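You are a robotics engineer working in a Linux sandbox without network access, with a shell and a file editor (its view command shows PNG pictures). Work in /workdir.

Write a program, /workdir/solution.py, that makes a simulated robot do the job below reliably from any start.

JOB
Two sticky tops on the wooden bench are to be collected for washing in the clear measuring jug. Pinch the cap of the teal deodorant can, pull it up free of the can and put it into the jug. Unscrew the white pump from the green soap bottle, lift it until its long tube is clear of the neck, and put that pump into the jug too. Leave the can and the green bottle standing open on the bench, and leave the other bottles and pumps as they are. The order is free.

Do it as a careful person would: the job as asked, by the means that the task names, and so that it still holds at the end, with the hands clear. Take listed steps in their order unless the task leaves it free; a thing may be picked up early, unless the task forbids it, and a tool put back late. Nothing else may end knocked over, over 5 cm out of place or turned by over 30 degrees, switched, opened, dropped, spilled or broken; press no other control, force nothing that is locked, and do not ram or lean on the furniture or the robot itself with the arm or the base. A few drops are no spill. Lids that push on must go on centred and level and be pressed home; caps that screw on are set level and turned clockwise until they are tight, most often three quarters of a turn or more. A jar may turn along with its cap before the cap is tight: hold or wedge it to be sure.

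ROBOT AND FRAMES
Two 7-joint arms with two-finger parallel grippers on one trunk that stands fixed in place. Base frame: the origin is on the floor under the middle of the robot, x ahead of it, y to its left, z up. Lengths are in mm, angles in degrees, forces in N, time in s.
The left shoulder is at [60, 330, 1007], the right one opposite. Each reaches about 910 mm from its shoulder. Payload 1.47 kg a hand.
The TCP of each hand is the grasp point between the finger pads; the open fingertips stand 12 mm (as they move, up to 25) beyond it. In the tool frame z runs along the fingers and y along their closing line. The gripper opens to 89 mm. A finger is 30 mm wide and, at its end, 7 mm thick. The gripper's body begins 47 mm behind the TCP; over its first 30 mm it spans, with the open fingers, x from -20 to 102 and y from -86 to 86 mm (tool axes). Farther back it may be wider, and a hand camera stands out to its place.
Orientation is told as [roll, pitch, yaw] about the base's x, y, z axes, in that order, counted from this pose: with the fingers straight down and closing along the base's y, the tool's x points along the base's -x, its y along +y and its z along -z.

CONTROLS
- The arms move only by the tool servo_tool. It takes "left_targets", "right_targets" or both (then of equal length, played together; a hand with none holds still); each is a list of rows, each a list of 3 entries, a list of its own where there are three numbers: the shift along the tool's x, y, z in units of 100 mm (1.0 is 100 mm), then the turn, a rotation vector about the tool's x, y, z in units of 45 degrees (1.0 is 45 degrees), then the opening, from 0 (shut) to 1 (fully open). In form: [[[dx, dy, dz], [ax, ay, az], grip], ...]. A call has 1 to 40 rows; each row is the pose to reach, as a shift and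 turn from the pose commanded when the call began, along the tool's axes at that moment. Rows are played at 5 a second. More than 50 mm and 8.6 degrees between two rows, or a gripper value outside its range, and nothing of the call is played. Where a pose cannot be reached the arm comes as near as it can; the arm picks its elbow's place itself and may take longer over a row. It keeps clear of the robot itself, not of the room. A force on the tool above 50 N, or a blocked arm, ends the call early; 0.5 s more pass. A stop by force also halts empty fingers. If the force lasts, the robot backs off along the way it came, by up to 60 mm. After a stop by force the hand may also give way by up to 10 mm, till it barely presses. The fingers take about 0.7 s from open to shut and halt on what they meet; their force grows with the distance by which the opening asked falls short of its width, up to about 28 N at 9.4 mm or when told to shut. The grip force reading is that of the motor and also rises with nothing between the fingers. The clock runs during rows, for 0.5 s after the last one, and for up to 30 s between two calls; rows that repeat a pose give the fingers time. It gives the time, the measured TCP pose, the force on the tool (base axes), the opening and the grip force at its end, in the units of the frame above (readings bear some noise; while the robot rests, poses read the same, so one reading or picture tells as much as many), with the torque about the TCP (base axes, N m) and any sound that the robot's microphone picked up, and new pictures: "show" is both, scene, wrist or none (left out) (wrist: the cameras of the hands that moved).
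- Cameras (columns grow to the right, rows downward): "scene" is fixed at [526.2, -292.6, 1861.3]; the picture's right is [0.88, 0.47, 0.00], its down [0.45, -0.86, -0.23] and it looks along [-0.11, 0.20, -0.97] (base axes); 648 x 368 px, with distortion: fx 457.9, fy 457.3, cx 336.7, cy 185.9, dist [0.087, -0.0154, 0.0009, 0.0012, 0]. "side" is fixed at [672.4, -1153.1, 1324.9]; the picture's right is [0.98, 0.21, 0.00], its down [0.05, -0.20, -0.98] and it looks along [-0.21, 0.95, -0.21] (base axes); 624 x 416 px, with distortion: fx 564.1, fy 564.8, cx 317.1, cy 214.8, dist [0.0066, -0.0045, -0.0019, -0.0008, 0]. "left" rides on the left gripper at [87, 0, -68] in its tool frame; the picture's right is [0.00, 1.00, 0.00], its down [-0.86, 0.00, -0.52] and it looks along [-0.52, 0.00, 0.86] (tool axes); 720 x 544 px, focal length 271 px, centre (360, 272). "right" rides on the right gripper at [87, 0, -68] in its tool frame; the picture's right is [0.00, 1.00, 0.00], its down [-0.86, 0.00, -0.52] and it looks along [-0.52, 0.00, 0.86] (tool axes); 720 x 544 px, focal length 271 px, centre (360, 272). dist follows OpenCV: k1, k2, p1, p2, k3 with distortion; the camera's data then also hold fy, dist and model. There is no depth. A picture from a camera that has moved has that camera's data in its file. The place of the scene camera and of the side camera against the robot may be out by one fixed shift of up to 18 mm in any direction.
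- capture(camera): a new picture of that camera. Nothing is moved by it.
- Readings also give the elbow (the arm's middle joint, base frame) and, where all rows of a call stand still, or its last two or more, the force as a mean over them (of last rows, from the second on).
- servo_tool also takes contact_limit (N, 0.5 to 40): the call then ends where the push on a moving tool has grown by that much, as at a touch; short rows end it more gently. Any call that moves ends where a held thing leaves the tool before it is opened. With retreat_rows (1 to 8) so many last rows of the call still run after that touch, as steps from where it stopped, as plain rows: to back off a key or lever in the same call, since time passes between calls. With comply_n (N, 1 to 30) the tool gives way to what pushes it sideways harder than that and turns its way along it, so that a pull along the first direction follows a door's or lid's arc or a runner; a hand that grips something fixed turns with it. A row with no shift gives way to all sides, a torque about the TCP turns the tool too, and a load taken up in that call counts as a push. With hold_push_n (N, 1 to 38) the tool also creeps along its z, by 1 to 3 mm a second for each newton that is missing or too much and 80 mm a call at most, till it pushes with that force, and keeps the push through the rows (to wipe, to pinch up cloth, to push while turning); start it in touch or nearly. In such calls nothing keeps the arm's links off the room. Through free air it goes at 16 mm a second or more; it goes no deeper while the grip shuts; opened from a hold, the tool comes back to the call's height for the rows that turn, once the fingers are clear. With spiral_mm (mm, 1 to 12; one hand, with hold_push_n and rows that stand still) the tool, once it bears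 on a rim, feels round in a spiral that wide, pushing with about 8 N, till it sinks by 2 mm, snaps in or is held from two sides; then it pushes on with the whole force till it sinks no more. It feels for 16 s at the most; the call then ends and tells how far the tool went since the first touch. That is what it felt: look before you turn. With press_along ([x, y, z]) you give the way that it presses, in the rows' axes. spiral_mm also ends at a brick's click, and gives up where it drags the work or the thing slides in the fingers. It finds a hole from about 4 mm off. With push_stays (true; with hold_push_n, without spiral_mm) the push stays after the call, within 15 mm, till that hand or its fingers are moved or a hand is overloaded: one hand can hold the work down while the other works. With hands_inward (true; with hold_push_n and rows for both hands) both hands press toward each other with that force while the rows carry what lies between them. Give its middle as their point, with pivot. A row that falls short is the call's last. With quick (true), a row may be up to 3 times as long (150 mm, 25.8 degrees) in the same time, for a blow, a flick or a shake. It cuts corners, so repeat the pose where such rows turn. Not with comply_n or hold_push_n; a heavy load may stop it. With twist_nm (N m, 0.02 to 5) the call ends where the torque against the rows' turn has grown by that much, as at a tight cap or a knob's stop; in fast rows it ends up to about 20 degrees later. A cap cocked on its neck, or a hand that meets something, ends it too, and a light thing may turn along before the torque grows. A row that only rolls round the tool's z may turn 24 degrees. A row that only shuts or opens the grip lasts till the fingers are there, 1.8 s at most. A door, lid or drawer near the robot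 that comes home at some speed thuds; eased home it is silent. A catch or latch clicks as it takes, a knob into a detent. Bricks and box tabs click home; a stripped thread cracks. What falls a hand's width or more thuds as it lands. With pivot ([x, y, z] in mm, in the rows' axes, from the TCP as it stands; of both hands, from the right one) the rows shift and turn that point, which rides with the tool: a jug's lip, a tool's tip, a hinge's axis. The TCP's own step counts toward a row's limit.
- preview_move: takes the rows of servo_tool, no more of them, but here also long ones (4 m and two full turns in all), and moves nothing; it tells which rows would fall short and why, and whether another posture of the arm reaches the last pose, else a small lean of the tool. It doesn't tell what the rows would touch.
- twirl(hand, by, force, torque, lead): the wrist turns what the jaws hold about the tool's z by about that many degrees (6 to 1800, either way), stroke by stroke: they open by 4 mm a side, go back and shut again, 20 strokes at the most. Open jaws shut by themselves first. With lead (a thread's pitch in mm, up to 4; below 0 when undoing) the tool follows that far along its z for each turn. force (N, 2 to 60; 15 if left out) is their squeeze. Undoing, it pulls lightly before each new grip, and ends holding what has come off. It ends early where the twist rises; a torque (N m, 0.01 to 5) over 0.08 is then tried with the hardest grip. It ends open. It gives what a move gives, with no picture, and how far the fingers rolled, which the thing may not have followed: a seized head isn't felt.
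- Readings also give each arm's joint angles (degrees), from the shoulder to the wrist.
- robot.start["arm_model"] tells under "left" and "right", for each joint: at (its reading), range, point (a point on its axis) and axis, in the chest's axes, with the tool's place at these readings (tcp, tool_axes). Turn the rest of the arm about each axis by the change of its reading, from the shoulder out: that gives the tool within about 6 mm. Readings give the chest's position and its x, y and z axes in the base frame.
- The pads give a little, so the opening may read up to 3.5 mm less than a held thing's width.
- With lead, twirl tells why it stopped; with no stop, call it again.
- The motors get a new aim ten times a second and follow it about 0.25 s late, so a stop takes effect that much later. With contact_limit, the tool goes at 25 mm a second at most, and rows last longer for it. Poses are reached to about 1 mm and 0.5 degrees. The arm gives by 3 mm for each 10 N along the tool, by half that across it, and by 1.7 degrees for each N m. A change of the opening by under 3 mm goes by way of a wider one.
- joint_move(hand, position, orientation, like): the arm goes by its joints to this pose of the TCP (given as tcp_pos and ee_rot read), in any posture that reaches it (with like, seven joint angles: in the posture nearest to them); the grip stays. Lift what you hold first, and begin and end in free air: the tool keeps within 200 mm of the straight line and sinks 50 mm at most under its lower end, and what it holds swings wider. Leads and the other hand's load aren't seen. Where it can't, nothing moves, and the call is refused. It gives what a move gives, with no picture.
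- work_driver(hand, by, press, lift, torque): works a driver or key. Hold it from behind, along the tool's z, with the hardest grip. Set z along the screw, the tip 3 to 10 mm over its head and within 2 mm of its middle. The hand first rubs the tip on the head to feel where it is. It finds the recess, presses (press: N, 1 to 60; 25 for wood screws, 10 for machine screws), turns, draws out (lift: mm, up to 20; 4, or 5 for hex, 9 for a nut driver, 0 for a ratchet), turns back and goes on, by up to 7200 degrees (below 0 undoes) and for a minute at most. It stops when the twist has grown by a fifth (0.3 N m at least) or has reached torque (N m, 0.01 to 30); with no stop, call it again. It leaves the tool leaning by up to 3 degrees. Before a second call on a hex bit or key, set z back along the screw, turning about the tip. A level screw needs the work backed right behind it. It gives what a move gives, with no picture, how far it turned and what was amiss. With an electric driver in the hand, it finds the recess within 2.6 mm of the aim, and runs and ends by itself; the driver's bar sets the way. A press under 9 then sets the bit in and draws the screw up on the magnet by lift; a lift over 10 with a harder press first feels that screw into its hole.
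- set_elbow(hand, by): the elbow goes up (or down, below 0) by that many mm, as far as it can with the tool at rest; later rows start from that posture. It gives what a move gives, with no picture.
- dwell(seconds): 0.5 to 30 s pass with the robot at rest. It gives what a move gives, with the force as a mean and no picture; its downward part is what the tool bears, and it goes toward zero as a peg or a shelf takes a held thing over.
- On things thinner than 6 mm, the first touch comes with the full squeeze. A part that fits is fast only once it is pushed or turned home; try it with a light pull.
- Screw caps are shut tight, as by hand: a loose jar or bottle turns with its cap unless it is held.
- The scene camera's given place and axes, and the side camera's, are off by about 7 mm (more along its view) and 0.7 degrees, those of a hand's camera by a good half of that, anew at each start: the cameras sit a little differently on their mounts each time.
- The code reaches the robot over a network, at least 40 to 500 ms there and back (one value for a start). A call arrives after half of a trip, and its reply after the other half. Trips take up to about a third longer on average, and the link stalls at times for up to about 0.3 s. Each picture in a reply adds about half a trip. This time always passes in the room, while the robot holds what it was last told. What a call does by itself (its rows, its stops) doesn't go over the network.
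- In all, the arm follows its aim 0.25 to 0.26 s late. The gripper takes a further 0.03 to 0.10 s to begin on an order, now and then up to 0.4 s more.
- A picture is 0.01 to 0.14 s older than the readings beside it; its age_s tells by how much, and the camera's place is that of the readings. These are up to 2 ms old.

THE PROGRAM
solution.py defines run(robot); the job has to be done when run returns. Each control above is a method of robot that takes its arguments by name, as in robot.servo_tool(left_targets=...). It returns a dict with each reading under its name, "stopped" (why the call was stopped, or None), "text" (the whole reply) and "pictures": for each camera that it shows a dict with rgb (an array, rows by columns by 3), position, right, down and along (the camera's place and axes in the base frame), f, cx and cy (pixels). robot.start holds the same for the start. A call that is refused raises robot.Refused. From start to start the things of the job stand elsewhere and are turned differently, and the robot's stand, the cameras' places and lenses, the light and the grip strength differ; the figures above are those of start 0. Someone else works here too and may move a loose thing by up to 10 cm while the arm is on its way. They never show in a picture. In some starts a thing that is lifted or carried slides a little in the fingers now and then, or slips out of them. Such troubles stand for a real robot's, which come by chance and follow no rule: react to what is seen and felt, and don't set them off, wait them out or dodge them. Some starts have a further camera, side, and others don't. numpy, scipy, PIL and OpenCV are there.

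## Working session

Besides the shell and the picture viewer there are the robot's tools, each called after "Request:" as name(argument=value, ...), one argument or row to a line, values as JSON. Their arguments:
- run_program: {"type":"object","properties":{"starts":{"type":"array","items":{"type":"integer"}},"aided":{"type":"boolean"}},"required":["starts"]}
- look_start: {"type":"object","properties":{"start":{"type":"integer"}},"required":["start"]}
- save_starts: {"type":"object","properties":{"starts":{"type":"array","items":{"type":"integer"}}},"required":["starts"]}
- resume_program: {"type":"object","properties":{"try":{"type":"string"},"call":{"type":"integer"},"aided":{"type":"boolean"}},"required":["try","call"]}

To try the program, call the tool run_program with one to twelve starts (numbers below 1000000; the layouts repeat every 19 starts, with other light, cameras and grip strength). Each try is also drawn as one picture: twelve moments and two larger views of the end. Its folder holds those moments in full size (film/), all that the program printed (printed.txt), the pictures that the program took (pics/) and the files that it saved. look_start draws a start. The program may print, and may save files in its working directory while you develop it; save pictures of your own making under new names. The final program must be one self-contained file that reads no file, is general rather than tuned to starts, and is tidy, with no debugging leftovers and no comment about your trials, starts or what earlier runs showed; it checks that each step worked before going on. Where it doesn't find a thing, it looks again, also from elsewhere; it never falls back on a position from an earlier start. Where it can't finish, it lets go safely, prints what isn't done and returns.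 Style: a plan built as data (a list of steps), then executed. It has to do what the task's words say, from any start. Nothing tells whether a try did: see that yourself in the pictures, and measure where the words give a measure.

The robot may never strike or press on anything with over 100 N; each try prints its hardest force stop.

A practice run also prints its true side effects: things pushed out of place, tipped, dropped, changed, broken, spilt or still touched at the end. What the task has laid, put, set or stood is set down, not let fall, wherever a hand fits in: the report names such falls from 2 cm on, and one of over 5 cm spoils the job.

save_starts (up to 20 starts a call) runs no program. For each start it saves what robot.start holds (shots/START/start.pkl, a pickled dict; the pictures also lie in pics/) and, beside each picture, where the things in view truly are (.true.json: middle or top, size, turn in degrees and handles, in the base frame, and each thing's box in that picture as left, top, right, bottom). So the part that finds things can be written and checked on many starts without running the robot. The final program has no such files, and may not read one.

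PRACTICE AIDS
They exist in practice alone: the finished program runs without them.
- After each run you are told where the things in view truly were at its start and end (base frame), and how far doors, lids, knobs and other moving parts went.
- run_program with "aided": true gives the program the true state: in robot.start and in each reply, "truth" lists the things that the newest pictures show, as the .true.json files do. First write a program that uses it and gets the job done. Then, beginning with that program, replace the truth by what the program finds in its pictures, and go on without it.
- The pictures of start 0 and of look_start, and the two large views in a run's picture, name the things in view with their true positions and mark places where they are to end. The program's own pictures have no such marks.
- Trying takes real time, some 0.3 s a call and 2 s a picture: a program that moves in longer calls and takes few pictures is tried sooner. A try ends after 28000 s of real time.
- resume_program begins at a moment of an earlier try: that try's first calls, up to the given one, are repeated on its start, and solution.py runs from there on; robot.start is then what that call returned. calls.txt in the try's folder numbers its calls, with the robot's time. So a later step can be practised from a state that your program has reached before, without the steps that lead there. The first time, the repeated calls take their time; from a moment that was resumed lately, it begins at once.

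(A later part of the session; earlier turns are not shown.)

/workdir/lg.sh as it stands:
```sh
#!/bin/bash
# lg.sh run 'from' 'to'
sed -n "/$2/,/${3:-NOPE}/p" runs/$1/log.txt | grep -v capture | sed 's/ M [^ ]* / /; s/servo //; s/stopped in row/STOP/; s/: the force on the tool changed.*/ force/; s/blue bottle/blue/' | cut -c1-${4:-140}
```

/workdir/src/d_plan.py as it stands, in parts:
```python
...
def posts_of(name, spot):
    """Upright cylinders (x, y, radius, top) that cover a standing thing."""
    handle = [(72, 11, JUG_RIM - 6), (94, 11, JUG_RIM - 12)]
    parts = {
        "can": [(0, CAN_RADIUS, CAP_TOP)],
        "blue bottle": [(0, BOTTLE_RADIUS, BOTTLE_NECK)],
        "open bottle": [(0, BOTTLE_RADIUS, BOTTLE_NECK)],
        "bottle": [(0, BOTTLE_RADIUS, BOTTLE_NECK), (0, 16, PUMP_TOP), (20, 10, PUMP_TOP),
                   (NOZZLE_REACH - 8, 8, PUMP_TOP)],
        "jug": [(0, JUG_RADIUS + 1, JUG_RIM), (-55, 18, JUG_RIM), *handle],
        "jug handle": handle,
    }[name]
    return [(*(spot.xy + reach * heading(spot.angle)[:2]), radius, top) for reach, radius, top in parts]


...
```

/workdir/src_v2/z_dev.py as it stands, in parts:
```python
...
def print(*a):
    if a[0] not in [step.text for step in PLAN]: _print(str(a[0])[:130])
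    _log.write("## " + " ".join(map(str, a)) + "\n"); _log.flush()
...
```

Request:
run_program(
  starts=[221,222,223,224,225,226,227,4731,58203,77414,310562,902117],
)

```text
start 221: the program ran to its end; ended at 232 s after 132 calls; force stops 0; side effects: none; picture: runs/015_start221/film.png
truly, at the start (base frame, mm): deodorant can middle [479.0, -315.0, 927.0], turned 106.0 degrees; lid middle [479.0, -315.0, 994.0], turned 106.0 degrees; measuring jug middle [487.0, 58.0, 922.0], turned -120.0 degrees; soap bottle middle [500.0, 230.0, 906.0], turned 90.0 degrees; soap pump middle [500.0, 230.0, 915.0], turned 90.0 degrees; soap pump head middle [500.0, 237.0, 990.0], slid to -0.0 (shut 0.0, open 12.0)
truly, at the end (base frame, mm): deodorant can middle [479.0, -315.0, 927.0], turned 106.0 degrees; lid middle [491.0, 93.0, 875.0], turned 91.0 degrees; measuring jug middle [487.0, 58.0, 922.0], turned -120.0 degrees; soap bottle middle [500.0, 229.0, 906.0], turned 89.0 degrees; soap pump middle [479.0, 57.0, 901.0], turned 28.0 degrees; bottle cap middle [760.0, 410.0, 1048.0], turned -100.0 degrees
truly, parts that move: soap pump head slides from 0 (shut) to 12 (open) mm: -0 at the start, -0 to -0 on the way, -0 at the end; second drawer chest drawer slides from 0 (shut) to 575 (open) mm: 0 at the start, 0 to 0 on the way, 0 at the end; pump sleeve turns from 0 (shut) to 360 (open) degrees: 0 at the start, 0 to 0 on the way, 0 at the end; pump sleeve turns from 0 (shut) to 360 (open) degrees: -0 at the start, -0 to -0 on the way, -0 at the end; pump sleeve turns from 0 (shut) to 360 (open) degrees: -0 at the start, -0 to 0.4 on the way, 0.4 at the end; pump sleeve turns from 0 (shut) to 360 (open) degrees: 0 at the start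, 0 to 0 on the way, 0 at the end; pump sleeve turns from 0 (shut) to 360 (open) degrees: 0 at the start, 0 to 0 on the way, 0 at the end
Done: the cap is in the jug.
Done: the pump is in the jug.

start 222: the program ran to its end; ended at 256 s after 131 calls; force stops 0; side effects: none; picture: runs/015_start222/film.png
truly, at the start (base frame, mm): deodorant can middle [420.0, -392.0, 927.0], turned 55.0 degrees; lid middle [420.0, -392.0, 994.0], turned 55.0 degrees; measuring jug middle [477.0, 5.0, 922.0], turned -65.0 degrees; soap bottle middle [500.0, 180.0, 906.0], turned 90.0 degrees; soap pump middle [500.0, 180.0, 915.0], turned 90.0 degrees; soap pump head middle [500.0, 187.0, 990.0], slid to -0.0 (shut 0.0, open 12.0); soap bottle middle [670.0, 80.0, 906.0], turned -90.0 degrees
truly, at the end (base frame, mm): deodorant can middle [419.0, -391.0, 927.0], turned 56.0 degrees; lid middle [473.0, 40.0, 875.0], turned 51.0 degrees; measuring jug middle [477.0, 5.0, 922.0], turned -65.0 degrees; soap bottle middle [500.0, 180.0, 906.0], turned 91.0 degrees; soap pump middle [457.0, 3.0, 900.0], turned 30.0 degrees
truly, parts that move: soap pump head slides from 0 (shut) to 12 (open) mm: -0 at the start, -0 to -0 on the way, -0 at the end; second drawer chest drawer slides from 0 (shut) to 575 (open) mm: 0 at the start, 0 to 0 on the way, 0 at the end; pump sleeve turns from 0 (shut) to 360 (open) degrees: 0 at the start, 0 to 0 on the way, 0 at the end; pump sleeve turns from 0 (shut) to 360 (open) degrees: -0 at the start, -0 to -0 on the way, -0 at the end; pump sleeve turns from 0 (shut) to 360 (open) degrees: -0 at the start, -0 to 0.5 on the way, 0.5 at the end
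Done: the cap is in the jug.
Done: the pump is in the jug.

start 223: the program ran to its end; ended at 249 s after 127 calls; force stops 0; side effects: none; picture: runs/015_start223/film.png
truly, at the start (base frame, mm): deodorant can middle [582.0, -186.0, 927.0], turned 29.0 degrees; lid middle [582.0, -186.0, 994.0], turned 29.0 degrees; measuring jug middle [414.0, -8.0, 922.0], turned 121.0 degrees; soap bottle middle [500.0, 180.0, 906.0], turned 90.0 degrees; soap pump middle [500.0, 180.0, 915.0], turned 90.0 degrees; soap pump head middle [500.0, 187.0, 990.0], slid to -0.0 (shut 0.0, open 12.0)
truly, at the end (base frame, mm): deodorant can middle [581.0, -186.0, 927.0], turned 29.0 degrees; lid middle [431.0, -21.0, 878.0], turned 39.0 degrees; measuring jug middle [414.0, -8.0, 922.0], turned 121.0 degrees; soap bottle middle [500.0, 179.0, 906.0], turned 90.0 degrees; soap pump middle [424.0, -44.0, 907.0], turned 89.0 degrees
truly, parts that move: soap pump head slides from 0 (shut) to 12 (open) mm: -0 at the start, -0 to -0 on the way, -0 at the end; pump sleeve turns from 0 (shut) to 360 (open) degrees: 0 at the start, 0 to 0 on the way, 0 at the end; pump sleeve turns from 0 (shut) to 360 (open) degrees: 0 at the start, 0 to 0 on the way, 0 at the end; pump sleeve turns from 0 (shut) to 360 (open) degrees: -0 at the start, -0 to -0 on the way, -0 at the end
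Done: the cap is in the jug.
Done: the pump is in the jug.

start 224: the program ran to its end; ended at 197 s after 120 calls; force stops 0; side effects: none; picture: runs/015_start224/film.png
truly, at the start (base frame, mm): deodorant can middle [550.0, -366.0, 927.0], turned 7.0 degrees; lid middle [550.0, -366.0, 994.0], turned 7.0 degrees; measuring jug middle [398.0, -50.0, 922.0], turned 171.0 degrees; soap bottle middle [500.0, 180.0, 906.0], turned 90.0 degrees; soap pump middle [500.0, 180.0, 915.0], turned 90.0 degrees; soap pump head middle [500.0, 187.0, 990.0], slid to -0.0 (shut 0.0, open 12.0); soap bottle middle [670.0, 80.0, 906.0], turned -90.0 degrees
truly, at the end (base frame, mm): deodorant can middle [550.0, -366.0, 927.0], turned 7.0 degrees; lid middle [407.0, -37.0, 878.0], turned 9.0 degrees; measuring jug middle [398.0, -50.0, 922.0], turned 171.0 degrees; soap bottle middle [499.0, 179.0, 906.0], turned 89.0 degrees; soap pump middle [414.0, -59.0, 901.0], turned -89.0 degrees
truly, parts that move: soap pump head slides from 0 (shut) to 12 (open) mm: -0 at the start, -0 to -0 on the way, -0 at the end; pump sleeve turns from 0 (shut) to 360 (open) degrees: 0 at the start, 0 to 0 on the way, 0 at the end; pump sleeve turns from 0 (shut) to 360 (open) degrees: -0 at the start, -0 to -0 on the way, -0 at the end; pump sleeve turns from 0 (shut) to 360 (open) degrees: 0 at the start, 0 to 0 on the way, 0 at the end; pump sleeve turns from 0 (shut) to 360 (open) degrees: -0 at the start, -0 to -0 on the way, -0 at the end; pump sleeve turns from 0 (shut) to 360 (open) degrees: -0 at the start, -0 to -0 on the way, -0 at the end; pump sleeve turns from 0 (shut) to 360 (open) degrees: -0 at the start, -0 to -0 on the way, -0 at the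 end; pump sleeve turns from 0 (shut) to 360 (open) degrees: 0 at the start, 0 to 0 on the way, 0 at the end
Done: the cap is in the jug.
Done: the pump is in the jug.

start 225: the program ran to its end; ended at 194 s after 116 calls; force stops 0; side effects: none; picture: runs/015_start225/film.png
truly, at the start (base frame, mm): deodorant can middle [479.0, -197.0, 927.0], turned -155.0 degrees; lid middle [479.0, -197.0, 994.0], turned -155.0 degrees; measuring jug middle [398.0, 39.0, 922.0], turned 8.0 degrees; soap bottle middle [500.0, 230.0, 906.0], turned 90.0 degrees; soap pump middle [500.0, 230.0, 915.0], turned 90.0 degrees; soap pump head middle [500.0, 237.0, 990.0], slid to -0.0 (shut 0.0, open 12.0)
truly, at the end (base frame, mm): deodorant can middle [480.0, -197.0, 927.0], turned -155.0 degrees; lid middle [383.0, 57.0, 875.0], turned -170.0 degrees; measuring jug middle [398.0, 39.0, 922.0], turned 8.0 degrees; soap bottle middle [501.0, 228.0, 906.0], turned 87.0 degrees; soap pump middle [387.0, 30.0, 897.0], turned -93.0 degrees; bottle cap middle [760.0, 410.0, 1048.0], turned -100.0 degrees
truly, parts that move: soap pump head slides from 0 (shut) to 12 (open) mm: -0 at the start, -0 to -0 on the way, -0 at the end; second drawer chest drawer slides from 0 (shut) to 575 (open) mm: 0 at the start, 0 to 0 on the way, 0 at the end; pump sleeve turns from 0 (shut) to 360 (open) degrees: 0 at the start, 0 to 0 on the way, 0 at the end; pump sleeve turns from 0 (shut) to 360 (open) degrees: -0 at the start, -0 to -0 on the way, -0 at the end; pump sleeve turns from 0 (shut) to 360 (open) degrees: 0 at the start, 0 to 0 on the way, 0 at the end; pump sleeve turns from 0 (shut) to 360 (open) degrees: -0 at the start, -0 to -0 on the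 way, -0 at the end; pump sleeve turns from 0 (shut) to 360 (open) degrees: -0 at the start, -0 to -0 on the way, -0 at the end; pump sleeve turns from 0 (shut) to 360 (open) degrees: -0 at the start, -0 to -0 on the way, -0 at the end
Done: the cap is in the jug.
Done: the pump is in the jug.

start 226: the program ran to its end; ended at 253 s after 135 calls; force stops 0; side effects: none; picture: runs/015_start226/film.png
truly, at the start (base frame, mm): deodorant can middle [612.0, -409.0, 927.0], turned 56.0 degrees; lid middle [612.0, -409.0, 994.0], turned 56.0 degrees; measuring jug middle [511.0, -17.0, 922.0], turned 153.0 degrees; soap bottle middle [550.0, 130.0, 906.0], turned 90.0 degrees; soap pump middle [550.0, 130.0, 915.0], turned 90.0 degrees; soap pump head middle [550.0, 137.0, 990.0], slid to -0.0 (shut 0.0, open 12.0); soap bottle middle [720.0, 30.0, 906.0], turned -90.0 degrees
truly, at the end (base frame, mm): deodorant can middle [591.0, -389.0, 927.0], turned 55.0 degrees; lid middle [532.0, -10.0, 875.0], turned 54.0 degrees; measuring jug middle [511.0, -17.0, 922.0], turned 153.0 degrees; soap bottle middle [551.0, 131.0, 906.0], turned 91.0 degrees; soap pump middle [521.0, -31.0, 899.0], turned -92.0 degrees
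truly, parts that move: soap pump head slides from 0 (shut) to 12 (open) mm: -0 at the start, -0 to -0 on the way, -0 at the end; top drawer chest drawer slides from 0 (shut) to 575 (open) mm: 0 at the start, 0 to 0 on the way, 0 at the end; pump sleeve turns from 0 (shut) to 360 (open) degrees: 0 at the start, 0 to 0 on the way, 0 at the end; second drawer chest drawer slides from 0 (shut) to 575 (open) mm: 0 at the start, 0 to 0 on the way, 0 at the end; cleaning cupboard drawer slides from 0 (shut) to 575 (open) mm: 0 at the start, 0 to 0 on the way, 0 at the end
Done: the cap is in the jug.
Done: the pump is in the jug.

start 227: the program ran to its end; ended at 212 s after 130 calls; force stops 0; side effects: none; picture: runs/015_start227/film.png
truly, at the start (base frame, mm): deodorant can middle [454.0, -263.0, 927.0], turned -78.0 degrees; lid middle [454.0, -263.0, 994.0], turned -78.0 degrees; measuring jug middle [501.0, -154.0, 922.0], turned 3.0 degrees; soap bottle middle [500.0, 130.0, 906.0], turned 90.0 degrees; soap pump middle [500.0, 130.0, 915.0], turned 90.0 degrees; soap pump head middle [500.0, 137.0, 990.0], slid to -0.0 (shut 0.0, open 12.0)
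truly, at the end (base frame, mm): deodorant can middle [453.0, -261.0, 927.0], turned -77.0 degrees; lid middle [489.0, -136.0, 875.0], turned -90.0 degrees; measuring jug middle [501.0, -154.0, 922.0], turned 3.0 degrees; soap bottle middle [500.0, 133.0, 906.0], turned 92.0 degrees; soap pump middle [487.0, -171.0, 909.0], turned 83.0 degrees
truly, parts that move: soap pump head slides from 0 (shut) to 12 (open) mm: -0 at the start, -0 to -0 on the way, -0 at the end; cleaning cupboard drawer slides from 0 (shut) to 575 (open) mm: 0 at the start, 0 to 0 on the way, 0 at the end; pump sleeve turns from 0 (shut) to 360 (open) degrees: -0 at the start, -0 to -0 on the way, 0 at the end; pump sleeve turns from 0 (shut) to 360 (open) degrees: 0 at the start, 0 to 0 on the way, 0 at the end; pump sleeve turns from 0 (shut) to 360 (open) degrees: -0 at the start, -0 to -0 on the way, -0 at the end
Done: the cap is in the jug.
Done: the pump is in the jug.

start 4731: the program ran to its end; ended at 223 s after 133 calls; force stops 0; side effects: none; picture: runs/015_start4731/film.png
truly, at the start (base frame, mm): deodorant can middle [655.0, -259.0, 927.0], turned 15.0 degrees; lid middle [655.0, -259.0, 994.0], turned 15.0 degrees; measuring jug middle [412.0, -52.0, 922.0], turned 72.0 degrees; soap bottle middle [500.0, 130.0, 906.0], turned 90.0 degrees; soap pump middle [500.0, 130.0, 915.0], turned 90.0 degrees; soap pump head middle [500.0, 137.0, 990.0], slid to -0.0 (shut 0.0, open 12.0)
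truly, at the end (base frame, mm): deodorant can middle [656.0, -258.0, 927.0], turned 14.0 degrees; lid middle [421.0, -78.0, 878.0], turned 41.0 degrees; measuring jug middle [412.0, -52.0, 922.0], turned 73.0 degrees; soap bottle middle [499.0, 129.0, 906.0], turned 91.0 degrees; soap pump middle [386.0, -63.0, 907.0], turned 0.0 degrees
truly, parts that move: soap pump head slides from 0 (shut) to 12 (open) mm: -0 at the start, -0 to -0 on the way, -0 at the end; top drawer chest drawer slides from 0 (shut) to 575 (open) mm: 0 at the start, 0 to 0 on the way, 0 at the end; pump sleeve turns from 0 (shut) to 360 (open) degrees: -0 at the start, -0 to -0 on the way, 0 at the end
Done: the cap is in the jug.
Done: the pump is in the jug.

start 58203: the program ran to its end; ended at 293 s after 188 calls; force stops 0; side effects: none; picture: runs/015_start58203/film.png
truly, at the start (base frame, mm): deodorant can middle [510.0, -109.0, 927.0], turned 72.0 degrees; lid middle [510.0, -109.0, 994.0], turned 72.0 degrees; measuring jug middle [443.0, 51.0, 922.0], turned 93.0 degrees; soap bottle middle [550.0, 180.0, 906.0], turned 90.0 degrees; soap pump middle [550.0, 180.0, 915.0], turned 90.0 degrees; soap pump head middle [550.0, 187.0, 990.0], slid to -0.0 (shut 0.0, open 12.0)
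truly, at the end (base frame, mm): deodorant can middle [512.0, -108.0, 927.0], turned 71.0 degrees; lid middle [427.0, 52.0, 875.0], turned 91.0 degrees; measuring jug middle [443.0, 51.0, 922.0], turned 93.0 degrees; soap bottle middle [566.0, 185.0, 906.0], turned 87.0 degrees; soap pump middle [439.0, 28.0, 897.0], turned -88.0 degrees
truly, parts that move: soap pump head slides from 0 (shut) to 12 (open) mm: -0 at the start, -0 to -0 on the way, -0 at the end; top drawer chest drawer slides from 0 (shut) to 575 (open) mm: 0 at the start, 0 to 0 on the way, 0 at the end; pump sleeve turns from 0 (shut) to 360 (open) degrees: 0 at the start, 0 to 0 on the way, 0 at the end; cleaning cupboard drawer slides from 0 (shut) to 575 (open) mm: 0 at the start, 0 to 0 on the way, 0 at the end; pump sleeve turns from 0 (shut) to 360 (open) degrees: 0 at the start, 0 to 0 on the way, 0 at the end; pump sleeve turns from 0 (shut) to 360 (open) degrees: -0 at the start, -0 to -0 on the way, -0 at the end; pump sleeve turns from 0 (shut) to 360 (open) degrees: 0 at the start, 0 to 0 on the way, 0 at the end
Setback: the left hand was stopped with its load.
Setback: the left hand was stopped on its way (fell short).
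Done: the cap is in the jug.
Done: the pump is in the jug.

start 77414: the program ran to its end; ended at 224 s after 129 calls; force stops 0; side effects: none; picture: runs/015_start77414/film.png
truly, at the start (base frame, mm): deodorant can middle [721.0, -203.0, 927.0], turned 84.0 degrees; lid middle [721.0, -203.0, 994.0], turned 84.0 degrees; measuring jug middle [546.0, -143.0, 922.0], turned 93.0 degrees; soap bottle middle [500.0, 180.0, 906.0], turned 90.0 degrees; soap pump middle [500.0, 180.0, 915.0], turned 90.0 degrees; soap pump head middle [500.0, 187.0, 990.0], slid to -0.0 (shut 0.0, open 12.0)
truly, at the end (base frame, mm): deodorant can middle [721.0, -202.0, 927.0], turned 85.0 degrees; lid middle [542.0, -143.0, 875.0], turned 56.0 degrees; measuring jug middle [546.0, -143.0, 922.0], turned 93.0 degrees; soap bottle middle [501.0, 180.0, 906.0], turned 90.0 degrees; soap pump middle [548.0, -166.0, 899.0], turned -36.0 degrees
truly, parts that move: soap pump head slides from 0 (shut) to 12 (open) mm: -0 at the start, -0 to -0 on the way, -0 at the end; cleaning cupboard drawer slides from 0 (shut) to 575 (open) mm: 0 at the start, 0 to 0 on the way, 0 at the end; pump sleeve turns from 0 (shut) to 360 (open) degrees: -0 at the start, -0 to -0 on the way, 0 at the end
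Done: the cap is in the jug.
Done: the pump is in the jug.

start 310562: the program ran to its end; ended at 220 s after 116 calls; force stops 0; side effects: none; picture: runs/015_start310562/film.png
truly, at the start (base frame, mm): deodorant can middle [390.0, -227.0, 927.0], turned 27.0 degrees; lid middle [390.0, -227.0, 994.0], turned 27.0 degrees; measuring jug middle [430.0, -87.0, 922.0], turned 160.0 degrees; soap bottle middle [500.0, 130.0, 906.0], turned 90.0 degrees; soap pump middle [500.0, 130.0, 915.0], turned 90.0 degrees; soap pump head middle [500.0, 137.0, 990.0], slid to -0.0 (shut 0.0, open 12.0)
truly, at the end (base frame, mm): deodorant can middle [390.0, -227.0, 927.0], turned 26.0 degrees; lid middle [442.0, -70.0, 875.0], turned 14.0 degrees; measuring jug middle [430.0, -87.0, 922.0], turned 160.0 degrees; soap bottle middle [500.0, 129.0, 906.0], turned 89.0 degrees; soap pump middle [444.0, -99.0, 896.0], turned -94.0 degrees
truly, parts that move: soap pump head slides from 0 (shut) to 12 (open) mm: -0 at the start, -0 to -0 on the way, -0 at the end; pump sleeve turns from 0 (shut) to 360 (open) degrees: 0 at the start, 0 to 0 on the way, 0 at the end
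Done: the cap is in the jug.
Done: the pump is in the jug.

start 902117: the program ran to its end; ended at 218 s after 118 calls; force stops 0; side effects: none; picture: runs/015_start902117/film.png
truly, at the start (base frame, mm): deodorant can middle [479.0, -197.0, 927.0], turned -155.0 degrees; lid middle [479.0, -197.0, 994.0], turned -155.0 degrees; measuring jug middle [398.0, 39.0, 922.0], turned 9.0 degrees; soap bottle middle [500.0, 230.0, 906.0], turned 90.0 degrees; soap pump middle [500.0, 230.0, 915.0], turned 90.0 degrees; soap pump head middle [500.0, 237.0, 990.0], slid to -0.0 (shut 0.0, open 12.0)
truly, at the end (base frame, mm): deodorant can middle [477.0, -195.0, 927.0], turned -154.0 degrees; lid middle [385.0, 57.0, 875.0], turned -166.0 degrees; measuring jug middle [398.0, 39.0, 922.0], turned 9.0 degrees; soap bottle middle [500.0, 231.0, 906.0], turned 90.0 degrees; soap pump middle [387.0, 30.0, 897.0], turned -94.0 degrees
truly, parts that move: soap pump head slides from 0 (shut) to 12 (open) mm: -0 at the start, -0 to -0 on the way, -0 at the end; second drawer chest drawer slides from 0 (shut) to 575 (open) mm: 0 at the start, 0 to 0 on the way, 0 at the end; pump sleeve turns from 0 (shut) to 360 (open) degrees: 0 at the start, 0 to 0 on the way, 0 at the end; cleaning cupboard drawer slides from 0 (shut) to 575 (open) mm: 0 at the start, 0 to 0 on the way, 0 at the end
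Done: the cap is in the jug.
Done: the pump is in the jug.
```

```bash
cd /workdir && grep -n '^##' runs/015_start58203/log.txt | cut -c1-100; ./lg.sh 015_start58203 'unscrew the pump' 'put the pump' 170 | tail -62
```

```text
2:## find the can and the jug
8:## make room to hold the can
9:## hold the can
27:## pinch the cap
33:## pull the cap up off the can
36:## leave the can standing
42:## put the cap into the jug
60:## see that the cap is in the jug
66:## find the green bottle and the jug
70:## make room to hold the bottle
91:## hold the bottle
109:## grip the collar of the pump
117:## unscrew the pump and lift its tube clear
136:## Setback: the left hand was stopped with its load.
139:## Setback: the left hand was stopped on its way (fell short).
147:## look where the pump has gone
154:## find the green bottle and the jug
158:## make room to hold the bottle
179:## hold the bottle
197:## grip the collar of the pump
206:## unscrew the pump and lift its tube clear
218:## leave the bottle standing
225:## put the pump into the jug
243:## see that the pump is in the jug
251:## Done: the cap is in the jug.
252:## Done: the pump is in the jug.
111 t180 joint r p 369.8,-459.8,1270.4 r 0,-22,55 F 0.4,0.1,-0.5 w 88.9 q -40,-17,-1,86,23,112,93 | -0,-0,-0 w 88.9 
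## look where the pump has gone
      SEEN bottle 565.2,190.5 99; jug 445.0,34.7 90; blue 725.1,71.6 -180
      PATCH white n6358 0.11 at 483,44
      PATCH white n13985 0.34 at 670,37
      PATCH white n294 0.71 at 561,189
## find the green bottle and the jug
      SEEN bottle 565.2,190.5 99; jug 445.0,34.7 90; blue 724.3,72.4 -180
## make room to hold the bottle
118 t187 joint l p 565.2,190.2,1134.7 r 0,0,99 F 0.0,-0.3,0.5 w 88.9 q 6,12,12,75,-2,94,-64 | 0,1,-0 w 88.9 
119 t189 l p 565.1,190.2,1134.8 r 0,0,99 F -0.8,-0.8,-0.2 w 52.2 q 6,12,12,75,-2,94,-64 | 1,0,1 w 88.9 
      SEEN bottle 561.6,192.7 96; jug 445.0,34.7 93; blue 721.5,78.9 -180
122 t191 l p 560.9,192.4,1036.0 r -0,0,99 F -0.3,-1.1,-0.5 w 52.2 q 5,8,12,96,-2,76,-65 | 0,1,-0 w 88.9 
      SEEN bottle 560.9,192.8 93; jug 445.0,34.7 93; blue 721.5,78.9 -180
125 t194 l p 560.9,192.2,975.6 r 0,0,99 F -0.1,-0.4,0.5 w 52.2 q 5,9,11,104,-2,66,-64 | 0,0,-1 w 88.9 
126 t196 l p 560.9,192.3,975.8 r 0,0,99 F 0.0,-0.3,-0.3 w 31.4 q 5,9,11,104,-2,66,-64 | 0,-0,-0 w 88.9 
127 t197 l p 560.6,192.3,978.7 r 0,0,99 F -0.1,-0.5,-0.8 w 31.4 q 5,9,11,104,-2,67,-64 | 0,-0,-0 w 88.9 
128 t198 l p 590.5,191.5,978.8 r 0,-0,99 F 0.9,0.0,0.0 w 31.4 q 5,15,11,96,-3,69,-64 | 1,0,0 w 88.9 
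129 t200 l p 590.9,192.6,975.8 r 0,0,99 F -0.4,0.3,0.3 w 31.4 q 5,15,11,97,-3,68,-65 | 0,-0,0 w 88.9 ["STOP 4 (left hand) force
130 t201 l p 591.0,192.6,975.8 r 0,0,99 F -0.1,-0.7,0.0 w 51.5 q 5,15,11,97,-3,68,-65 | 1,0,1 w 88.9 
131 t203 l p 592.7,189.3,1133.5 r 0,0,99 F -0.8,0.9,1.2 w 51.5 q 6,19,12,66,-4,96,-64 | 0,-0,0 w 88.9 
132 t207 joint l p 369.6,460.3,1270.1 r 0,-22,-55 F 0.2,-0.4,0.0 w 51.5 q -39,-18,-1,87,23,111,94 | -1,-0,0 w 88.9 
133 t208 l p 369.8,460.4,1270.0 r 0,-22,-55 F -0.4,0.2,0.4 w 88.1 q -39,-18,-1,87,23,111,94 | -0,-0,0 w 88.9 
## hold the bottle
134 t212 joint r p 533.4,214.0,1134.7 r 1,86,161 F -0.1,0.5,-0.8 w 88.9 q 68,47,2,56,-88,89,103 | 0,1,-0 w 88.1 
      SEEN bottle 590.9,192.8 90; jug 445.0,34.7 93; blue 725.7,78.8 -180
137 t213 r p 534.7,213.5,1075.5 r 1,86,161 F -0.1,-0.5,-0.2 w 88.9 q 68,48,2,62,-88,88,110 | 0,0,-0 w 88.1 
      SEEN bottle 595.2,189.9 90; blue 724.9,80.1 -180
140 t216 r p 537.6,209.9,908.7 r 2,86,162 F 0.9,0.3,0.5 w 88.9 q 66,62,3,63,-90,88,124 | 0,-0,-0 w 88.1 
      SEEN bottle 593.7,189.9 90; jug 445.0,34.7 93; blue 724.9,80.1 -180
143 t219 r p 583.1,192.6,908.5 r 2,86,162 F 0.5,1.3,-0.1 w 88.9 q 63,62,1,62,-91,83,124 | 0,-0,1 w 88.1 
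      SEEN bottle 595.2,189.8 90; jug 445.0,34.7 93; blue 734.7,70.1 -180
146 t221 r p 583.1,192.6,908.9 r 1,86,161 F -0.3,0.0,0.4 w 55.6 q 63,62,1,62,-91,83,124 | -1,0,-0 w 88.1 
## grip the collar of the pump
147 t225 joint l p 590.9,192.6,1134.9 r 0,0,99 F 0.2,-0.6,-0.4 w 88.1 q 7,18,11,66,-3,96,-65 | 0,-1,0 w 55.6 
148 t227 l p 590.8,192.9,1134.9 r 0,0,99 F 0.3,0.3,0.7 w 51.7 q 7,18,11,66,-3,96,-65 | -1,-1,0 w 55.6 
149 t228 l p 595.1,188.3,1035.9 r 0,0,99 F -0.1,0.1,1.2 w 51.7 q 6,15,11,86,-3,79,-64 | -1,0,-1 w 55.6 
150 t231 l p 594.9,189.0,974.4 r 0,0,99 F -0.1,-0.4,-0.3 w 51.7 q 6,16,10,95,-3,69,-64 | -1,-0,-0 w 55.6 
151 t233 l p 594.0,187.1,975.4 r 0,0,99 F -4.7,-0.9,1.4 w 31.5 q 6,16,11,96,-3,69,-64 | 5,1,-0 w 55.6 
152 t234 l p 592.9,187.3,975.7 r 0,0,99 F -3.1,-0.8,0.8 w 31.5 q 6,16,11,96,-3,68,-64 | 3,1,-1 w 55.6 
153 t235 l p 592.2,187.7,975.5 r 0,0,99 F -3.4,-0.6,0.2 w 31.5 q 6,16,11,96,-3,68,-64 | 2,1,0 w 55.6 
154 t236 l p 591.5,188.1,975.6 r -0,0,99 F -1.9,0.4,0.8 w 31.5 q 6,15,10,97,-3,68,-64 | 0,0,0 w 55.6 
## unscrew the pump and lift its tube clear
155 t238 l p 592.1,187.5,977.9 r -0,0,99 F -0.3,1.1,-3.9 w 31.5 q 6,15,11,96,-3,69,-64 | -1,-2,3 w 55.6 
156 t239 l p 591.8,187.7,975.7 r -0,0,99 F -0.2,1.7,-0.6 w 31.5 q 6,15,11,96,-3,68,-64 | 2,-2,2 w 55.6 
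157 t240 l p 591.7,188.2,976.2 r -0,0,139 F 1.8,1.9,-0.8 w 31.5 q 9,15,6,97,-2,68,-25 | -1,-2,1 w 55.6 
158 t242 l p 591.8,188.8,976.5 r -0,0,-171 F 3.9,3.2,-1.6 w 31.5 q 14,15,2,97,-1,68,25 | -3,-3,2 w 55.6 
159 t243 l p 592.3,188.8,976.5 r -0,0,-171 F 0.5,1.9,0.7 w 31.5 q 14,15,2,96,-1,68,25 | -2,-3,-0 w 55.6 
160 t245 l p 592.1,189.3,977.4 r 0,0,-81 F -0.5,2.5,2.3 w 31.5 q 22,15,-7,96,2,68,113 | 1,-3,0 w 55.6 
161 t246 l p 591.9,189.7,977.4 r 0,0,-81 F 0.2,2.3,-0.7 w 31.5 q 21,15,-7,96,2,68,112 | 0,-2,-0 w 55.6 
162 t248 l p 592.1,189.7,981.0 r 0,0,-81 F -0.6,1.0,-0.5 w 31.5 q 21,15,-7,96,2,69,112 | 0,-0,1 w 55.6 
163 t249 l p 592.6,188.5,986.7 r 0,0,-81 F -0.2,0.0,-0.5 w 31.5 q 21,15,-7,95,2,70,112 | 1,0,0 w 55.6 
164 t252 l p 592.0,189.5,1017.1 r 0,0,-81 F -0.8,0.9,-0.2 w 31.5 q 21,14,-8,91,2,75,112 | 0,-0,0 w 55.6 
165 t253 l p 591.3,189.4,1134.4 r 0,0,-81 F -0.2,-0.3,0.7 w 31.5 q 20,18,-8,66,2,96,112 | -1,-0,1 w 55.6 
## leave the bottle standing
166 t254 l p 552.6,189.6,1134.0 r 0,0,-81 F 0.6,0.4,-0.1 w 31.5 q 22,9,-7,79,1,92,114 | 0,-1,0 w 55.6 
167 t255 r p 557.4,186.0,912.2 r 2,86,162 F 0.4,0.2,0.0 w 55.6 q 64,58,2,69,-91,85,127 | -1,0,-0 w 31.5 
168 t257 r p 557.9,187.2,908.8 r 1,86,161 F 0.2,-0.1,0.0 w 55.6 q 64,58,2,68,-91,85,127 | 1,0,0 w 31.5 ["STOP 4 (right hand) force
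169 t259 r p 557.9,187.2,908.8 r 1,86,161 F -0.2,-0.3,0.1 w 88.6 q 64,58,2,68,-91,85,127 | -0,0,0 w 31.5 
170 t261 r p 510.1,203.0,1136.2 r 1,86,161 F -0.3,0.1,0.4 w 88.6 q 69,41,2,65,-87,90,106 | 0,0,0 w 31.5 
171 t266 joint r p 370.0,-460.0,1269.8 r 0,-22,55 F 0.5,1.2,-0.4 w 88.6 q -40,-18,-1,87,23,111,93 | 0,-0,-0 w 31.5 
## put the pump into the jug
```

```bash
cd /workdir && sed -n 70,146p runs/015_start58203/log.txt | grep -v capture | sed 's/servo //; s/stopped in row/STOP/; s/blue bottle/blue/' | cut -c1-330
```

```text
## make room to hold the bottle
49 t83 joint l p 551.0,175.3,1135.4 r 0,-0,93 F -0.1,0.4,-0.8 M -0.01,0.01,-0.01 w 88.6 q 7,10,12,77,-2,93,-68 | -1,-0,-1 w 88.8 
50 t85 l p 550.4,176.0,1135.2 r 0,-0,93 F 1.1,-0.3,-0.6 M 0.01,0.02,-0.03 w 52.0 q 7,10,12,78,-2,93,-68 | -0,0,-0 w 88.8 
      SEEN bottle 550.6,180.5 93; jug 445.0,34.7 90; blue 723.8,80.2 -180
53 t87 l p 549.4,181.1,1035.7 r 0,-0,93 F 0.7,0.1,-0.4 M 0.01,0.00,0.02 w 52.0 q 6,6,12,98,-1,76,-69 | 0,-1,0 w 88.8 
      SEEN bottle 549.9,180.6 93; jug 445.0,34.7 90; blue 723.8,77.5 -180
56 t90 l p 549.0,180.2,973.2 r 0,-0,93 F -1.0,-0.1,-0.7 M -0.01,-0.03,-0.02 w 52.0 q 6,8,12,106,-2,66,-68 | 0,0,-0 w 88.8 
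57 t92 l p 549.0,180.2,973.2 r 0,-0,93 F -0.2,-0.1,-0.6 M 0.00,0.02,0.00 w 31.2 q 6,8,12,106,-2,66,-68 | -0,0,0 w 88.8 
58 t93 l p 549.3,180.3,977.5 r 0,-0,93 F 0.1,0.1,-1.3 M 0.01,-0.03,0.02 w 31.2 q 6,8,12,106,-2,67,-69 | 0,0,-0 w 88.8 
59 t94 l p 581.2,212.1,978.7 r 0,0,93 F -0.4,0.2,-0.5 M 0.03,-0.05,0.03 w 31.2 q 4,12,10,100,-2,68,-72 | 1,1,-1 w 88.8 
60 t96 l p 580.8,211.8,973.3 r 0,-0,93 F -0.7,-0.3,-0.1 M -0.02,0.08,-0.03 w 31.2 q 4,12,10,101,-2,67,-72 | -0,-1,0 w 88.8 ["STOP 6 (left hand): the force on the tool changed by as much as was asked; the commanded pose now lies on the row's line, as far along as the tool got"]
61 t98 l p 580.8,211.8,973.3 r 0,-0,93 F -0.8,0.4,-0.6 M 0.01,-0.01,-0.05 w 52.6 q 4,12,10,101,-2,67,-72 | 0,-1,-0 w 88.8 
62 t100 l p 581.4,208.5,1134.5 r 0,-0,93 F 0.0,1.0,-0.3 M 0.02,0.03,-0.02 w 52.6 q 5,15,11,71,-3,95,-72 | -0,0,-0 w 88.8 
63 t104 joint l p 369.9,460.2,1269.7 r 0,-22,-55 F 0.7,-0.1,0.5 M 0.02,0.00,0.02 w 52.6 q -39,-18,-1,87,23,111,94 | -0,-1,0 w 88.8 
64 t106 l p 369.9,460.2,1269.8 r 0,-22,-55 F 0.1,-0.3,0.4 M -0.02,0.03,0.00 w 88.9 q -39,-18,-1,87,23,111,94 | 0,1,-1 w 88.8 
## hold the bottle
65 t109 joint r p 523.7,232.8,1135.2 r -2,86,158 F -0.2,0.3,-0.8 M -0.02,-0.05,0.01 w 88.8 q 70,52,-1,48,-86,89,100 | -0,0,-0 w 88.9 
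      SEEN bottle 581.0,211.7 90; blue 725.2,79.5 -180
68 t110 r p 523.4,232.2,1075.5 r -3,86,157 F 0.4,-0.3,-0.4 M -0.03,0.00,0.00 w 88.8 q 69,52,2,55,-88,90,108 | -0,-1,0 w 88.9 
      SEEN bottle 584.6,209.5 90; blue 722.4,73.7 -180
71 t113 r p 528.4,231.0,908.4 r -2,86,158 F -0.8,-0.5,0.9 M -0.06,-0.03,0.00 w 88.8 q 69,66,1,55,-88,88,121 | 0,0,-0 w 88.9 
      SEEN bottle 584.6,209.4 90; jug 445.0,34.7 90; blue 722.4,73.7 -180
74 t116 r p 575.4,213.6,909.0 r -2,86,158 F -0.6,0.4,-0.7 M 0.02,-0.02,-0.04 w 88.8 q 65,67,-1,54,-89,83,121 | 1,-1,0 w 88.9 
      SEEN bottle 584.7,209.3 90; jug 445.0,34.7 90; blue 737.9,65.9 -180
77 t118 r p 575.2,213.6,908.8 r -2,86,158 F -0.2,-0.6,0.6 M 0.00,0.00,-0.02 w 56.9 q 65,67,-1,54,-89,83,121 | -1,0,-0 w 88.9 
## grip the collar of the pump
78 t122 joint l p 581.0,211.3,1135.4 r 0,0,93 F -0.1,0.0,0.7 M 0.02,0.01,0.00 w 88.9 q 2,14,14,71,-3,94,-72 | 0,-0,0 w 56.9 
79 t124 l p 580.9,211.2,1135.1 r 0,0,93 F 0.3,0.2,0.0 M 0.01,-0.01,-0.03 w 51.9 q 2,14,14,71,-3,94,-72 | 0,-1,0 w 56.9 
80 t125 l p 584.2,209.2,1035.3 r 0,0,93 F 0.5,-0.7,0.0 M 0.03,-0.01,0.01 w 51.9 q 1,12,14,91,-3,77,-72 | -0,-0,1 w 56.9 
81 t128 l p 585.1,209.7,975.2 r 0,0,93 F -0.3,-0.3,1.0 M 0.00,-0.02,0.00 w 51.9 q 1,13,14,99,-3,68,-72 | -0,-0,-0 w 56.9 
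82 t130 l p 584.5,208.4,976.1 r 0,0,93 F -5.5,-0.3,2.0 M -0.01,0.09,0.01 w 31.5 q 1,13,14,99,-3,68,-72 | 4,1,-0 w 56.5 
83 t131 l p 583.2,208.7,976.0 r 0,0,93 F -2.4,-1.6,2.0 M -0.05,0.04,0.02 w 31.5 q 1,13,14,100,-3,68,-72 | 2,1,-1 w 56.5 
84 t132 l p 582.9,208.8,976.1 r 0,0,93 F -1.2,-0.4,0.8 M 0.02,0.01,-0.01 w 31.5 q 1,13,14,100,-3,68,-72 | 1,0,-1 w 56.5 
## unscrew the pump and lift its tube clear
85 t134 l p 583.1,209.2,976.4 r 0,-0,133 F 0.2,0.3,0.1 M 0.06,-0.06,0.03 w 31.5 q 4,13,10,100,-2,68,-32 | 0,-0,0 w 56.5 
86 t135 l p 582.6,210.3,976.7 r -0,0,-177 F 2.5,1.2,0.1 M 0.17,-0.09,0.05 w 31.5 q 8,12,6,100,-1,68,17 | -2,-1,-0 w 56.5 
87 t137 l p 582.3,211.0,978.3 r -0,0,-87 F 1.8,1.6,-0.7 M 0.21,0.05,0.00 w 31.5 q 15,12,-2,100,0,68,106 | -1,-2,-0 w 56.5 
88 t139 l p 582.1,211.2,980.4 r -0,0,-87 F 0.6,2.5,-3.7 M 0.20,-0.03,0.00 w 31.5 q 15,12,-2,99,0,69,106 | -2,-3,4 w 56.5 
89 t139 l p 582.3,210.8,978.2 r -0,0,-87 F 2.0,2.6,-1.4 M 0.25,0.03,-0.02 w 31.5 q 15,12,-2,100,0,68,106 | -1,-3,-0 w 56.5 
90 t141 l p 582.0,209.7,978.1 r 0,0,-87 F 0.0,-0.7,-0.7 M 0.00,-0.01,0.02 w 52.4 q 15,12,-2,100,0,68,106 | 1,0,0 w 56.5 
91 t142 l p 583.3,209.5,1032.3 r 0,0,-87 F 0.5,0.5,-1.4 M 0.01,0.03,0.00 w 52.4 q 15,11,-2,92,0,76,106 | -0,0,0 w 56.5 
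92 t144 l p 583.0,209.3,1033.2 r 0,0,93 F 0.2,0.2,-0.1 M -0.02,0.00,-0.03 w 52.4 q 3,12,12,92,-2,77,-72 | 0,-0,-0 w 56.5 
93 t147 l p 583.4,207.7,978.5 r 0,0,93 F -1.0,0.4,0.2 M 0.02,0.00,0.01 w 52.4 q 3,13,12,99,-3,68,-72 | -0,1,-1 w 56.5 
94 t149 l p 583.0,207.6,978.6 r 0,0,93 F -2.2,-1.0,0.2 M -0.02,0.06,-0.03 w 31.1 q 3,13,12,99,-2,68,-72 | 1,-0,-1 w 56.5 
95 t150 l p 583.0,208.7,979.0 r -0,0,133 F 2.8,-0.7,-0.1 M 0.00,-0.06,-0.01 w 31.1 q 6,12,8,100,-2,68,-33 | -1,2,-0 w 56.5 
96 t152 l p 583.6,210.6,979.5 r -0,0,-177 F 3.7,1.2,0.0 M 0.13,-0.18,-0.02 w 31.1 q 10,12,4,100,-1,68,17 | -4,-1,1 w 56.5 
97 t153 l p 584.7,209.8,979.5 r -0,0,-177 F 1.1,1.5,0.3 M 0.12,-0.02,0.00 w 31.1 q 10,13,4,99,-1,68,17 | -2,-2,-1 w 56.5 
98 t155 l p 583.3,211.0,980.2 r -0,0,-87 F -0.9,3.7,1.7 M 0.16,0.19,-0.05 w 31.1 q 17,12,-4,99,0,68,105 | 2,-4,0 w 56.5 
99 t156 l p 583.1,211.7,980.4 r -0,0,-87 F 0.8,2.8,0.7 M 0.20,0.07,-0.04 w 31.1 q 16,12,-4,99,1,69,105 | -0,-4,-1 w 56.5 
100 t158 l p 583.0,211.8,982.3 r -0,0,-87 F 0.8,3.0,-2.5 M 0.15,-0.04,0.00 w 31.1 q 16,12,-4,99,1,69,105 | -1,-3,2 w 56.5 
101 t159 l p 582.8,212.3,985.0 r -0,0,-87 F 0.6,3.1,-4.4 M 0.19,-0.13,-0.02 w 31.1 q 16,12,-4,99,1,69,105 | -0,-2,5 w 56.5 
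102 t161 l p 582.1,213.7,1002.5 r -0,1,-87 F 5.5,3.6,-23.5 M 0.29,-0.46,-0.01 w 31.6 q 16,12,-4,96,0,73,105 | -5,-4,23 w 56.5 
## Setback: the left hand was stopped with its load.
103 t165 l p 580.5,213.8,987.8 r -1,1,-87 F -0.2,0.6,0.4 M -0.02,-0.04,-0.02 w 52.3 q 16,13,-4,98,0,71,105 | 1,0,-1 w 56.5 
104 t167 l p 580.1,210.0,1166.4 r 0,0,-87 F -0.1,0.9,0.9 M 0.01,-0.01,-0.02 w 52.3 q 16,17,-4,62,1,101,105 | 0,0,-1 w 56.5 
## Setback: the left hand was stopped on its way (fell short).
105 t169 joint l p 369.7,460.1,1270.3 r 0,-22,-55 F 0.1,-0.2,-0.3 M -0.01,-0.03,-0.02 w 52.3 q -40,-18,-1,87,24,111,93 | 1,-1,0 w 56.5 
106 t170 l p 369.8,460.1,1270.3 r 0,-22,-55 F 0.2,-0.8,0.3 M -0.01,0.02,0.00 w 88.9 q -40,-18,-1,87,24,111,93 | 1,-0,-0 w 56.5 
107 t172 r p 554.3,194.0,913.2 r -2,86,158 F -0.5,0.6,0.3 M 0.01,0.00,-0.01 w 56.5 q 66,59,-1,67,-88,84,126 | 0,-1,-0 w 88.9 
108 t173 r p 554.7,194.0,908.6 r -3,86,157 F 0.1,-0.1,0.9 M -0.03,0.00,0.02 w 56.5 q 66,60,-1,67,-88,84,126 | -0,0,0 w 88.9 ["STOP 5 (right hand): the force on the tool changed by as much as was asked; the commanded pose now lies on the row's line, as far along as the tool got"]
109 t175 r p 554.7,194.0,908.6 r -3,86,157 F 0.2,0.4,0.5 M -0.02,0.00,-0.01 w 88.9 q 66,60,-1,67,-88,84,126 | -0,-0,0 w 88.9 
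110 t177 r p 509.6,212.5,1135.1 r 0,86,161 F 0.4,0.2,-1.5 M -0.02,-0.03,-0.03 w 88.9 q 71,43,-1,61,-85,89,105 | -0,0,-1 w 88.9 
111 t180 joint r p 369.8,-459.8,1270.4 r 0,-22,55 F 0.4,0.1,-0.5 M 0.00,0.03,-0.03 w 88.9 q -40,-17,-1,86,23,112,93 | -0,-0,-0 w 88.9 
```

```bash
cd /workdir && cat > pulls.py <<'E'
import glob,re,sys
import numpy as np
for d in sorted(glob.glob('runs/01[0-9]_*')+glob.glob('runs/02*')):
    if d[5:8] < sys.argv[1]: continue
    try: L=open(d+'/log.txt').read().split('\n')
    except: continue
    on=False; rows=[]
    for l in L:
        if l.startswith('## unscrew'): on=True; rows.append(None); continue
        if l.startswith('##'): on=False
        m=re.match(r'\d+ t\d+ servo (\w) p (\S+) r (\S+) F (\S+) M (\S+) w (\S+)',l)
        if on and m:
            rows.append((float(m[2].split(',')[2]),float(m[3].split(',')[2]),[float(x) for x in m[4].split(',')],float(m[6])))
    out='';prev=None;turned=0;base=None
    for r in rows:
        if r is None: prev=None; out+=' ||'; continue
        if prev is not None:
            dy=(r[1]-prev[1]+180)%360-180
            if abs(dy)>20 and r[3]<40: turned+=dy; base=None
            elif r[3]<40 and prev[3]<40 and r[0]-prev[0]>1.2 and r[0]<1030:
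                if base is None: base=prev[0]; out+=f' [{turned+40:.0f}]'
                out+=f' {r[0]-base:.1f}:{r[2][2]:.1f}'
        prev=r
    print(d[5:],out)
E
python3 pulls.py 010
```

```text
010_start100  || [180] 2.8:-4.9 [360] 2.8:-4.7 [540] 3.4:-4.4 [720] 3.2:-1.5 [900] 2.7:-2.0 [1080] 3.0:-1.6 [1259] 4.1:-0.4 32.5:-1.1
010_start101  || [180] 3.0:-5.8 [360] 2.3:-4.7 [540] 1.5:-0.9 32.5:-0.2
010_start102  || [360] 1.4:-4.4 [540] 3.7:-0.3 33.0:-0.4
010_start103  || [180] 2.8:-4.3 [360] 2.9:-4.4 [540] 3.5:0.2 35.0:-0.4
010_start104  || [180] 2.7:-3.8 [360] 2.3:-4.0 [540] 2.2:-3.0 [720] 3.8:-0.2 34.1:-0.3
010_start105  || [180] 3.0:-5.1 [360] 2.0:-2.9 [540] 3.0:-3.9 [720] 3.6:-1.3 34.8:-0.2
010_start106  || [180] 2.9:-3.5 [360] 2.7:-4.0 [540] 2.8:-4.6 [720] 3.6:-0.1 33.8:-0.3
010_start107  || [180] 2.6:-3.8 [360] 2.6:-3.5 [540] 3.4:-0.1 33.3:0.4
010_start108  || [180] 2.9:-5.8 [360] 2.8:-3.7 [540] 2.0:-5.4 [720] 3.6:-0.3 33.6:-0.4
010_start109  || [180] 2.8:-6.3 [360] 2.9:-3.8 [540] 2.5:-4.0 [720] 4.6:0.1 33.7:0.0
010_start110  || [180] 2.3:-7.4 [360] 1.5:-5.8 [540] 2.4:-6.5 [720] 4.5:-0.1 33.7:0.3
010_start111  || [180] 2.3:-6.1 [360] 2.6:-5.0 [540] 2.1:-4.5 [720] 4.5:0.6 34.3:-0.8
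011_start0  || [180] 2.7:-4.9 [360] 3.1:-4.3 [540] 2.8:-5.8 [720] 3.5:0.1 8.6:0.0 38.8:0.3
011_start12  || [180] 2.1:-3.5 6.4:-8.6 [360] 2.6:-3.7 [540] 3.4:-4.1 [720] 4.4:-0.3 9.8:0.5 39.2:0.3
011_start3  || [180] 2.4:-4.4 [360] 2.7:-4.3 [540] 2.3:-3.2 6.0:-7.6 [720] 4.3:-0.9 8.8:0.6 39.5:-0.3
011_start8  || [180] 1.9:-2.9 4.9:-8.0 [360] 2.7:-5.2 [540] 2.8:-3.9 [720] 4.4:-0.5 8.8:-0.2 38.6:0.3
012_start1  || [180] 2.8:-4.7 [360] 2.5:-3.2 6.2:-9.0 [540] 2.7:-4.1 [720] 3.7:-0.1 8.6:0.0 38.6:0.3 || -0.4:0.8 29.6:-0.9
012_start14  || [180] 2.1:-3.6 [360] 1.5:-4.0 [540] 2.5:-4.9 [720] 3.1:-0.2 7.9:-0.1 39.2:0.0 || -4.5:-1.1 27.7:-0.5
012_start5  || [180] 2.3:-3.0 6.0:-8.6 [360] 2.5:-2.6 5.9:-6.1 [540] 2.7:-3.9 [720] 4.3:0.0 9.1:0.1 39.1:-0.3 || 2.3:-0.6 32.0:-1.5
012_start9  || [180] 3.1:-4.9 [360] 3.4:-4.5 [540] 3.0:-5.6 [720] 3.9:-0.2 8.4:-0.4 38.5:-0.2 || 2.2:1.3 31.3:0.4
013_start10  || [180] 2.2:-4.0 [360] 1.8:-4.4 [540] 2.6:-5.4 [720] 3.4:-0.8 8.6:-0.8 38.5:-0.3
013_start11  || [180] 3.2:-4.2 [360] 2.5:-3.3 6.2:-8.2 [540] 2.1:-3.6 [720] 4.6:0.6 9.2:-0.5 39.5:-0.5
013_start7  || [180] 2.1:-4.0 [360] 3.5:-5.6 [540] 3.0:-5.2 [720] 5.0:0.2 10.0:0.2 39.7:-0.2
014_start209  || [360] 2.9:-7.2 [720] 3.8:0.0 8.4:-0.3 38.8:0.2
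014_start210  || [180] 2.7:-4.2 [360] 1.6:-3.6 [540] 3.2:-0.1 8.8:-0.1 38.9:-0.7
014_start211  || [180] 3.0:-3.9 [360] 3.3:-4.4 [540] 3.3:-5.1 [720] 4.3:0.9 8.4:0.3 38.5:-0.2
014_start212  || [180] 2.3:-4.6 [360] 1.9:-4.8 [540] 4.5:0.1 9.0:0.1 39.7:1.4
014_start213  || [180] 3.0:-2.6 5.9:-7.2 [360] 2.9:-4.8 [540] 3.0:-3.6 [720] 3.8:-0.3 8.8:0.2 39.1:0.8
014_start214  || [180] 3.0:-5.1 [360] 3.0:-4.7 [540] 2.5:-5.0 [720] 4.0:0.5 8.7:0.4 39.4:-0.2
014_start215  || [180] 2.1:-2.2 6.2:-7.1 [360] 2.9:-4.3 [540] 3.3:-0.5 8.1:0.6 39.4:0.3
014_start216  || [180] 2.2:-4.5 [360] 2.6:-5.3 [540] 2.2:-4.5 [720] 3.2:-0.8 9.0:-0.9 38.6:0.0
014_start217  || [180] 2.6:-3.7 [360] 2.1:-3.2 5.4:-7.1 [540] 2.1:-2.8 5.0:-6.5 [720] 4.4:0.0 9.1:0.3 40.0:-0.3
014_start218  || [180] 2.6:-5.5 [360] 3.0:-5.0 [540] 3.1:-4.7 [720] 3.2:-0.4 8.0:-0.3 38.6:-0.4
014_start219  || [180] 1.9:-2.9 5.8:-8.0 [360] 2.4:-3.3 6.1:-9.0 [540] 3.9:0.5 8.4:-0.1 38.7:-0.8
014_start220  || [180] 1.8:-2.5 7.0:-8.7 [360] 2.1:-3.2 4.4:-6.7 [540] 3.7:0.0 8.4:-0.3 39.1:0.8
015_start221  || [180] 2.5:-3.5 5.7:-7.3 [360] 2.4:-4.3 [540] 2.2:-3.6 [720] 4.7:0.3 9.9:-0.4 40.2:0.1
015_start222  || [180] 3.2:-4.7 [360] 2.9:-4.9 [540] 2.4:-3.8 [720] 4.8:0.4 8.4:0.0 38.5:0.6
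015_start223  || [180] 2.9:-5.7 [360] 2.6:-5.0 [540] 2.5:-4.5 [720] 4.3:0.2 9.1:-0.2 38.9:0.3
015_start224  || [180] 2.2:-4.2 [360] 2.4:-3.8 [540] 3.3:-0.7 8.8:0.3 39.6:-0.8
015_start225  || [180] 3.0:-2.9 6.9:-8.4 [360] 2.8:-5.7 [540] 4.1:0.2 8.6:-0.1 39.2:-0.7
015_start226  || [180] 2.4:-5.9 [360] 2.2:-5.1 [540] 4.2:0.1 9.6:-0.2 39.4:-0.6
015_start227  || [180] 2.2:-6.1 [360] 2.7:-3.0 6.3:-8.4 [540] 2.1:-5.1 [720] 4.2:-0.1 8.8:-0.2 39.4:-0.7
015_start310562  || [180] 2.3:-4.4 [360] 2.6:-4.5 [540] 4.1:0.6 9.0:0.4 38.7:-0.3
015_start4731  || [180] 2.8:-5.3 [360] 2.0:-4.3 [540] 2.9:-5.5 [720] 3.8:-0.6 9.1:-0.2 38.1:0.6
015_start58203  || [180] 2.1:-3.7 [360] 1.9:-2.5 4.6:-4.4 22.1:-23.5 || [540] 3.6:-0.5 9.3:-0.5 39.7:-0.2
015_start77414  || [180] 3.3:-4.5 [360] 2.0:-3.6 [540] 2.4:-3.3 6.1:-8.0 [720] 4.2:0.4 10.3:0.0 39.9:-0.6
015_start902117  || [180] 2.6:-3.6 [360] 3.0:-4.5 [540] 3.4:-0.5 8.7:-1.0 38.4:0.1
```

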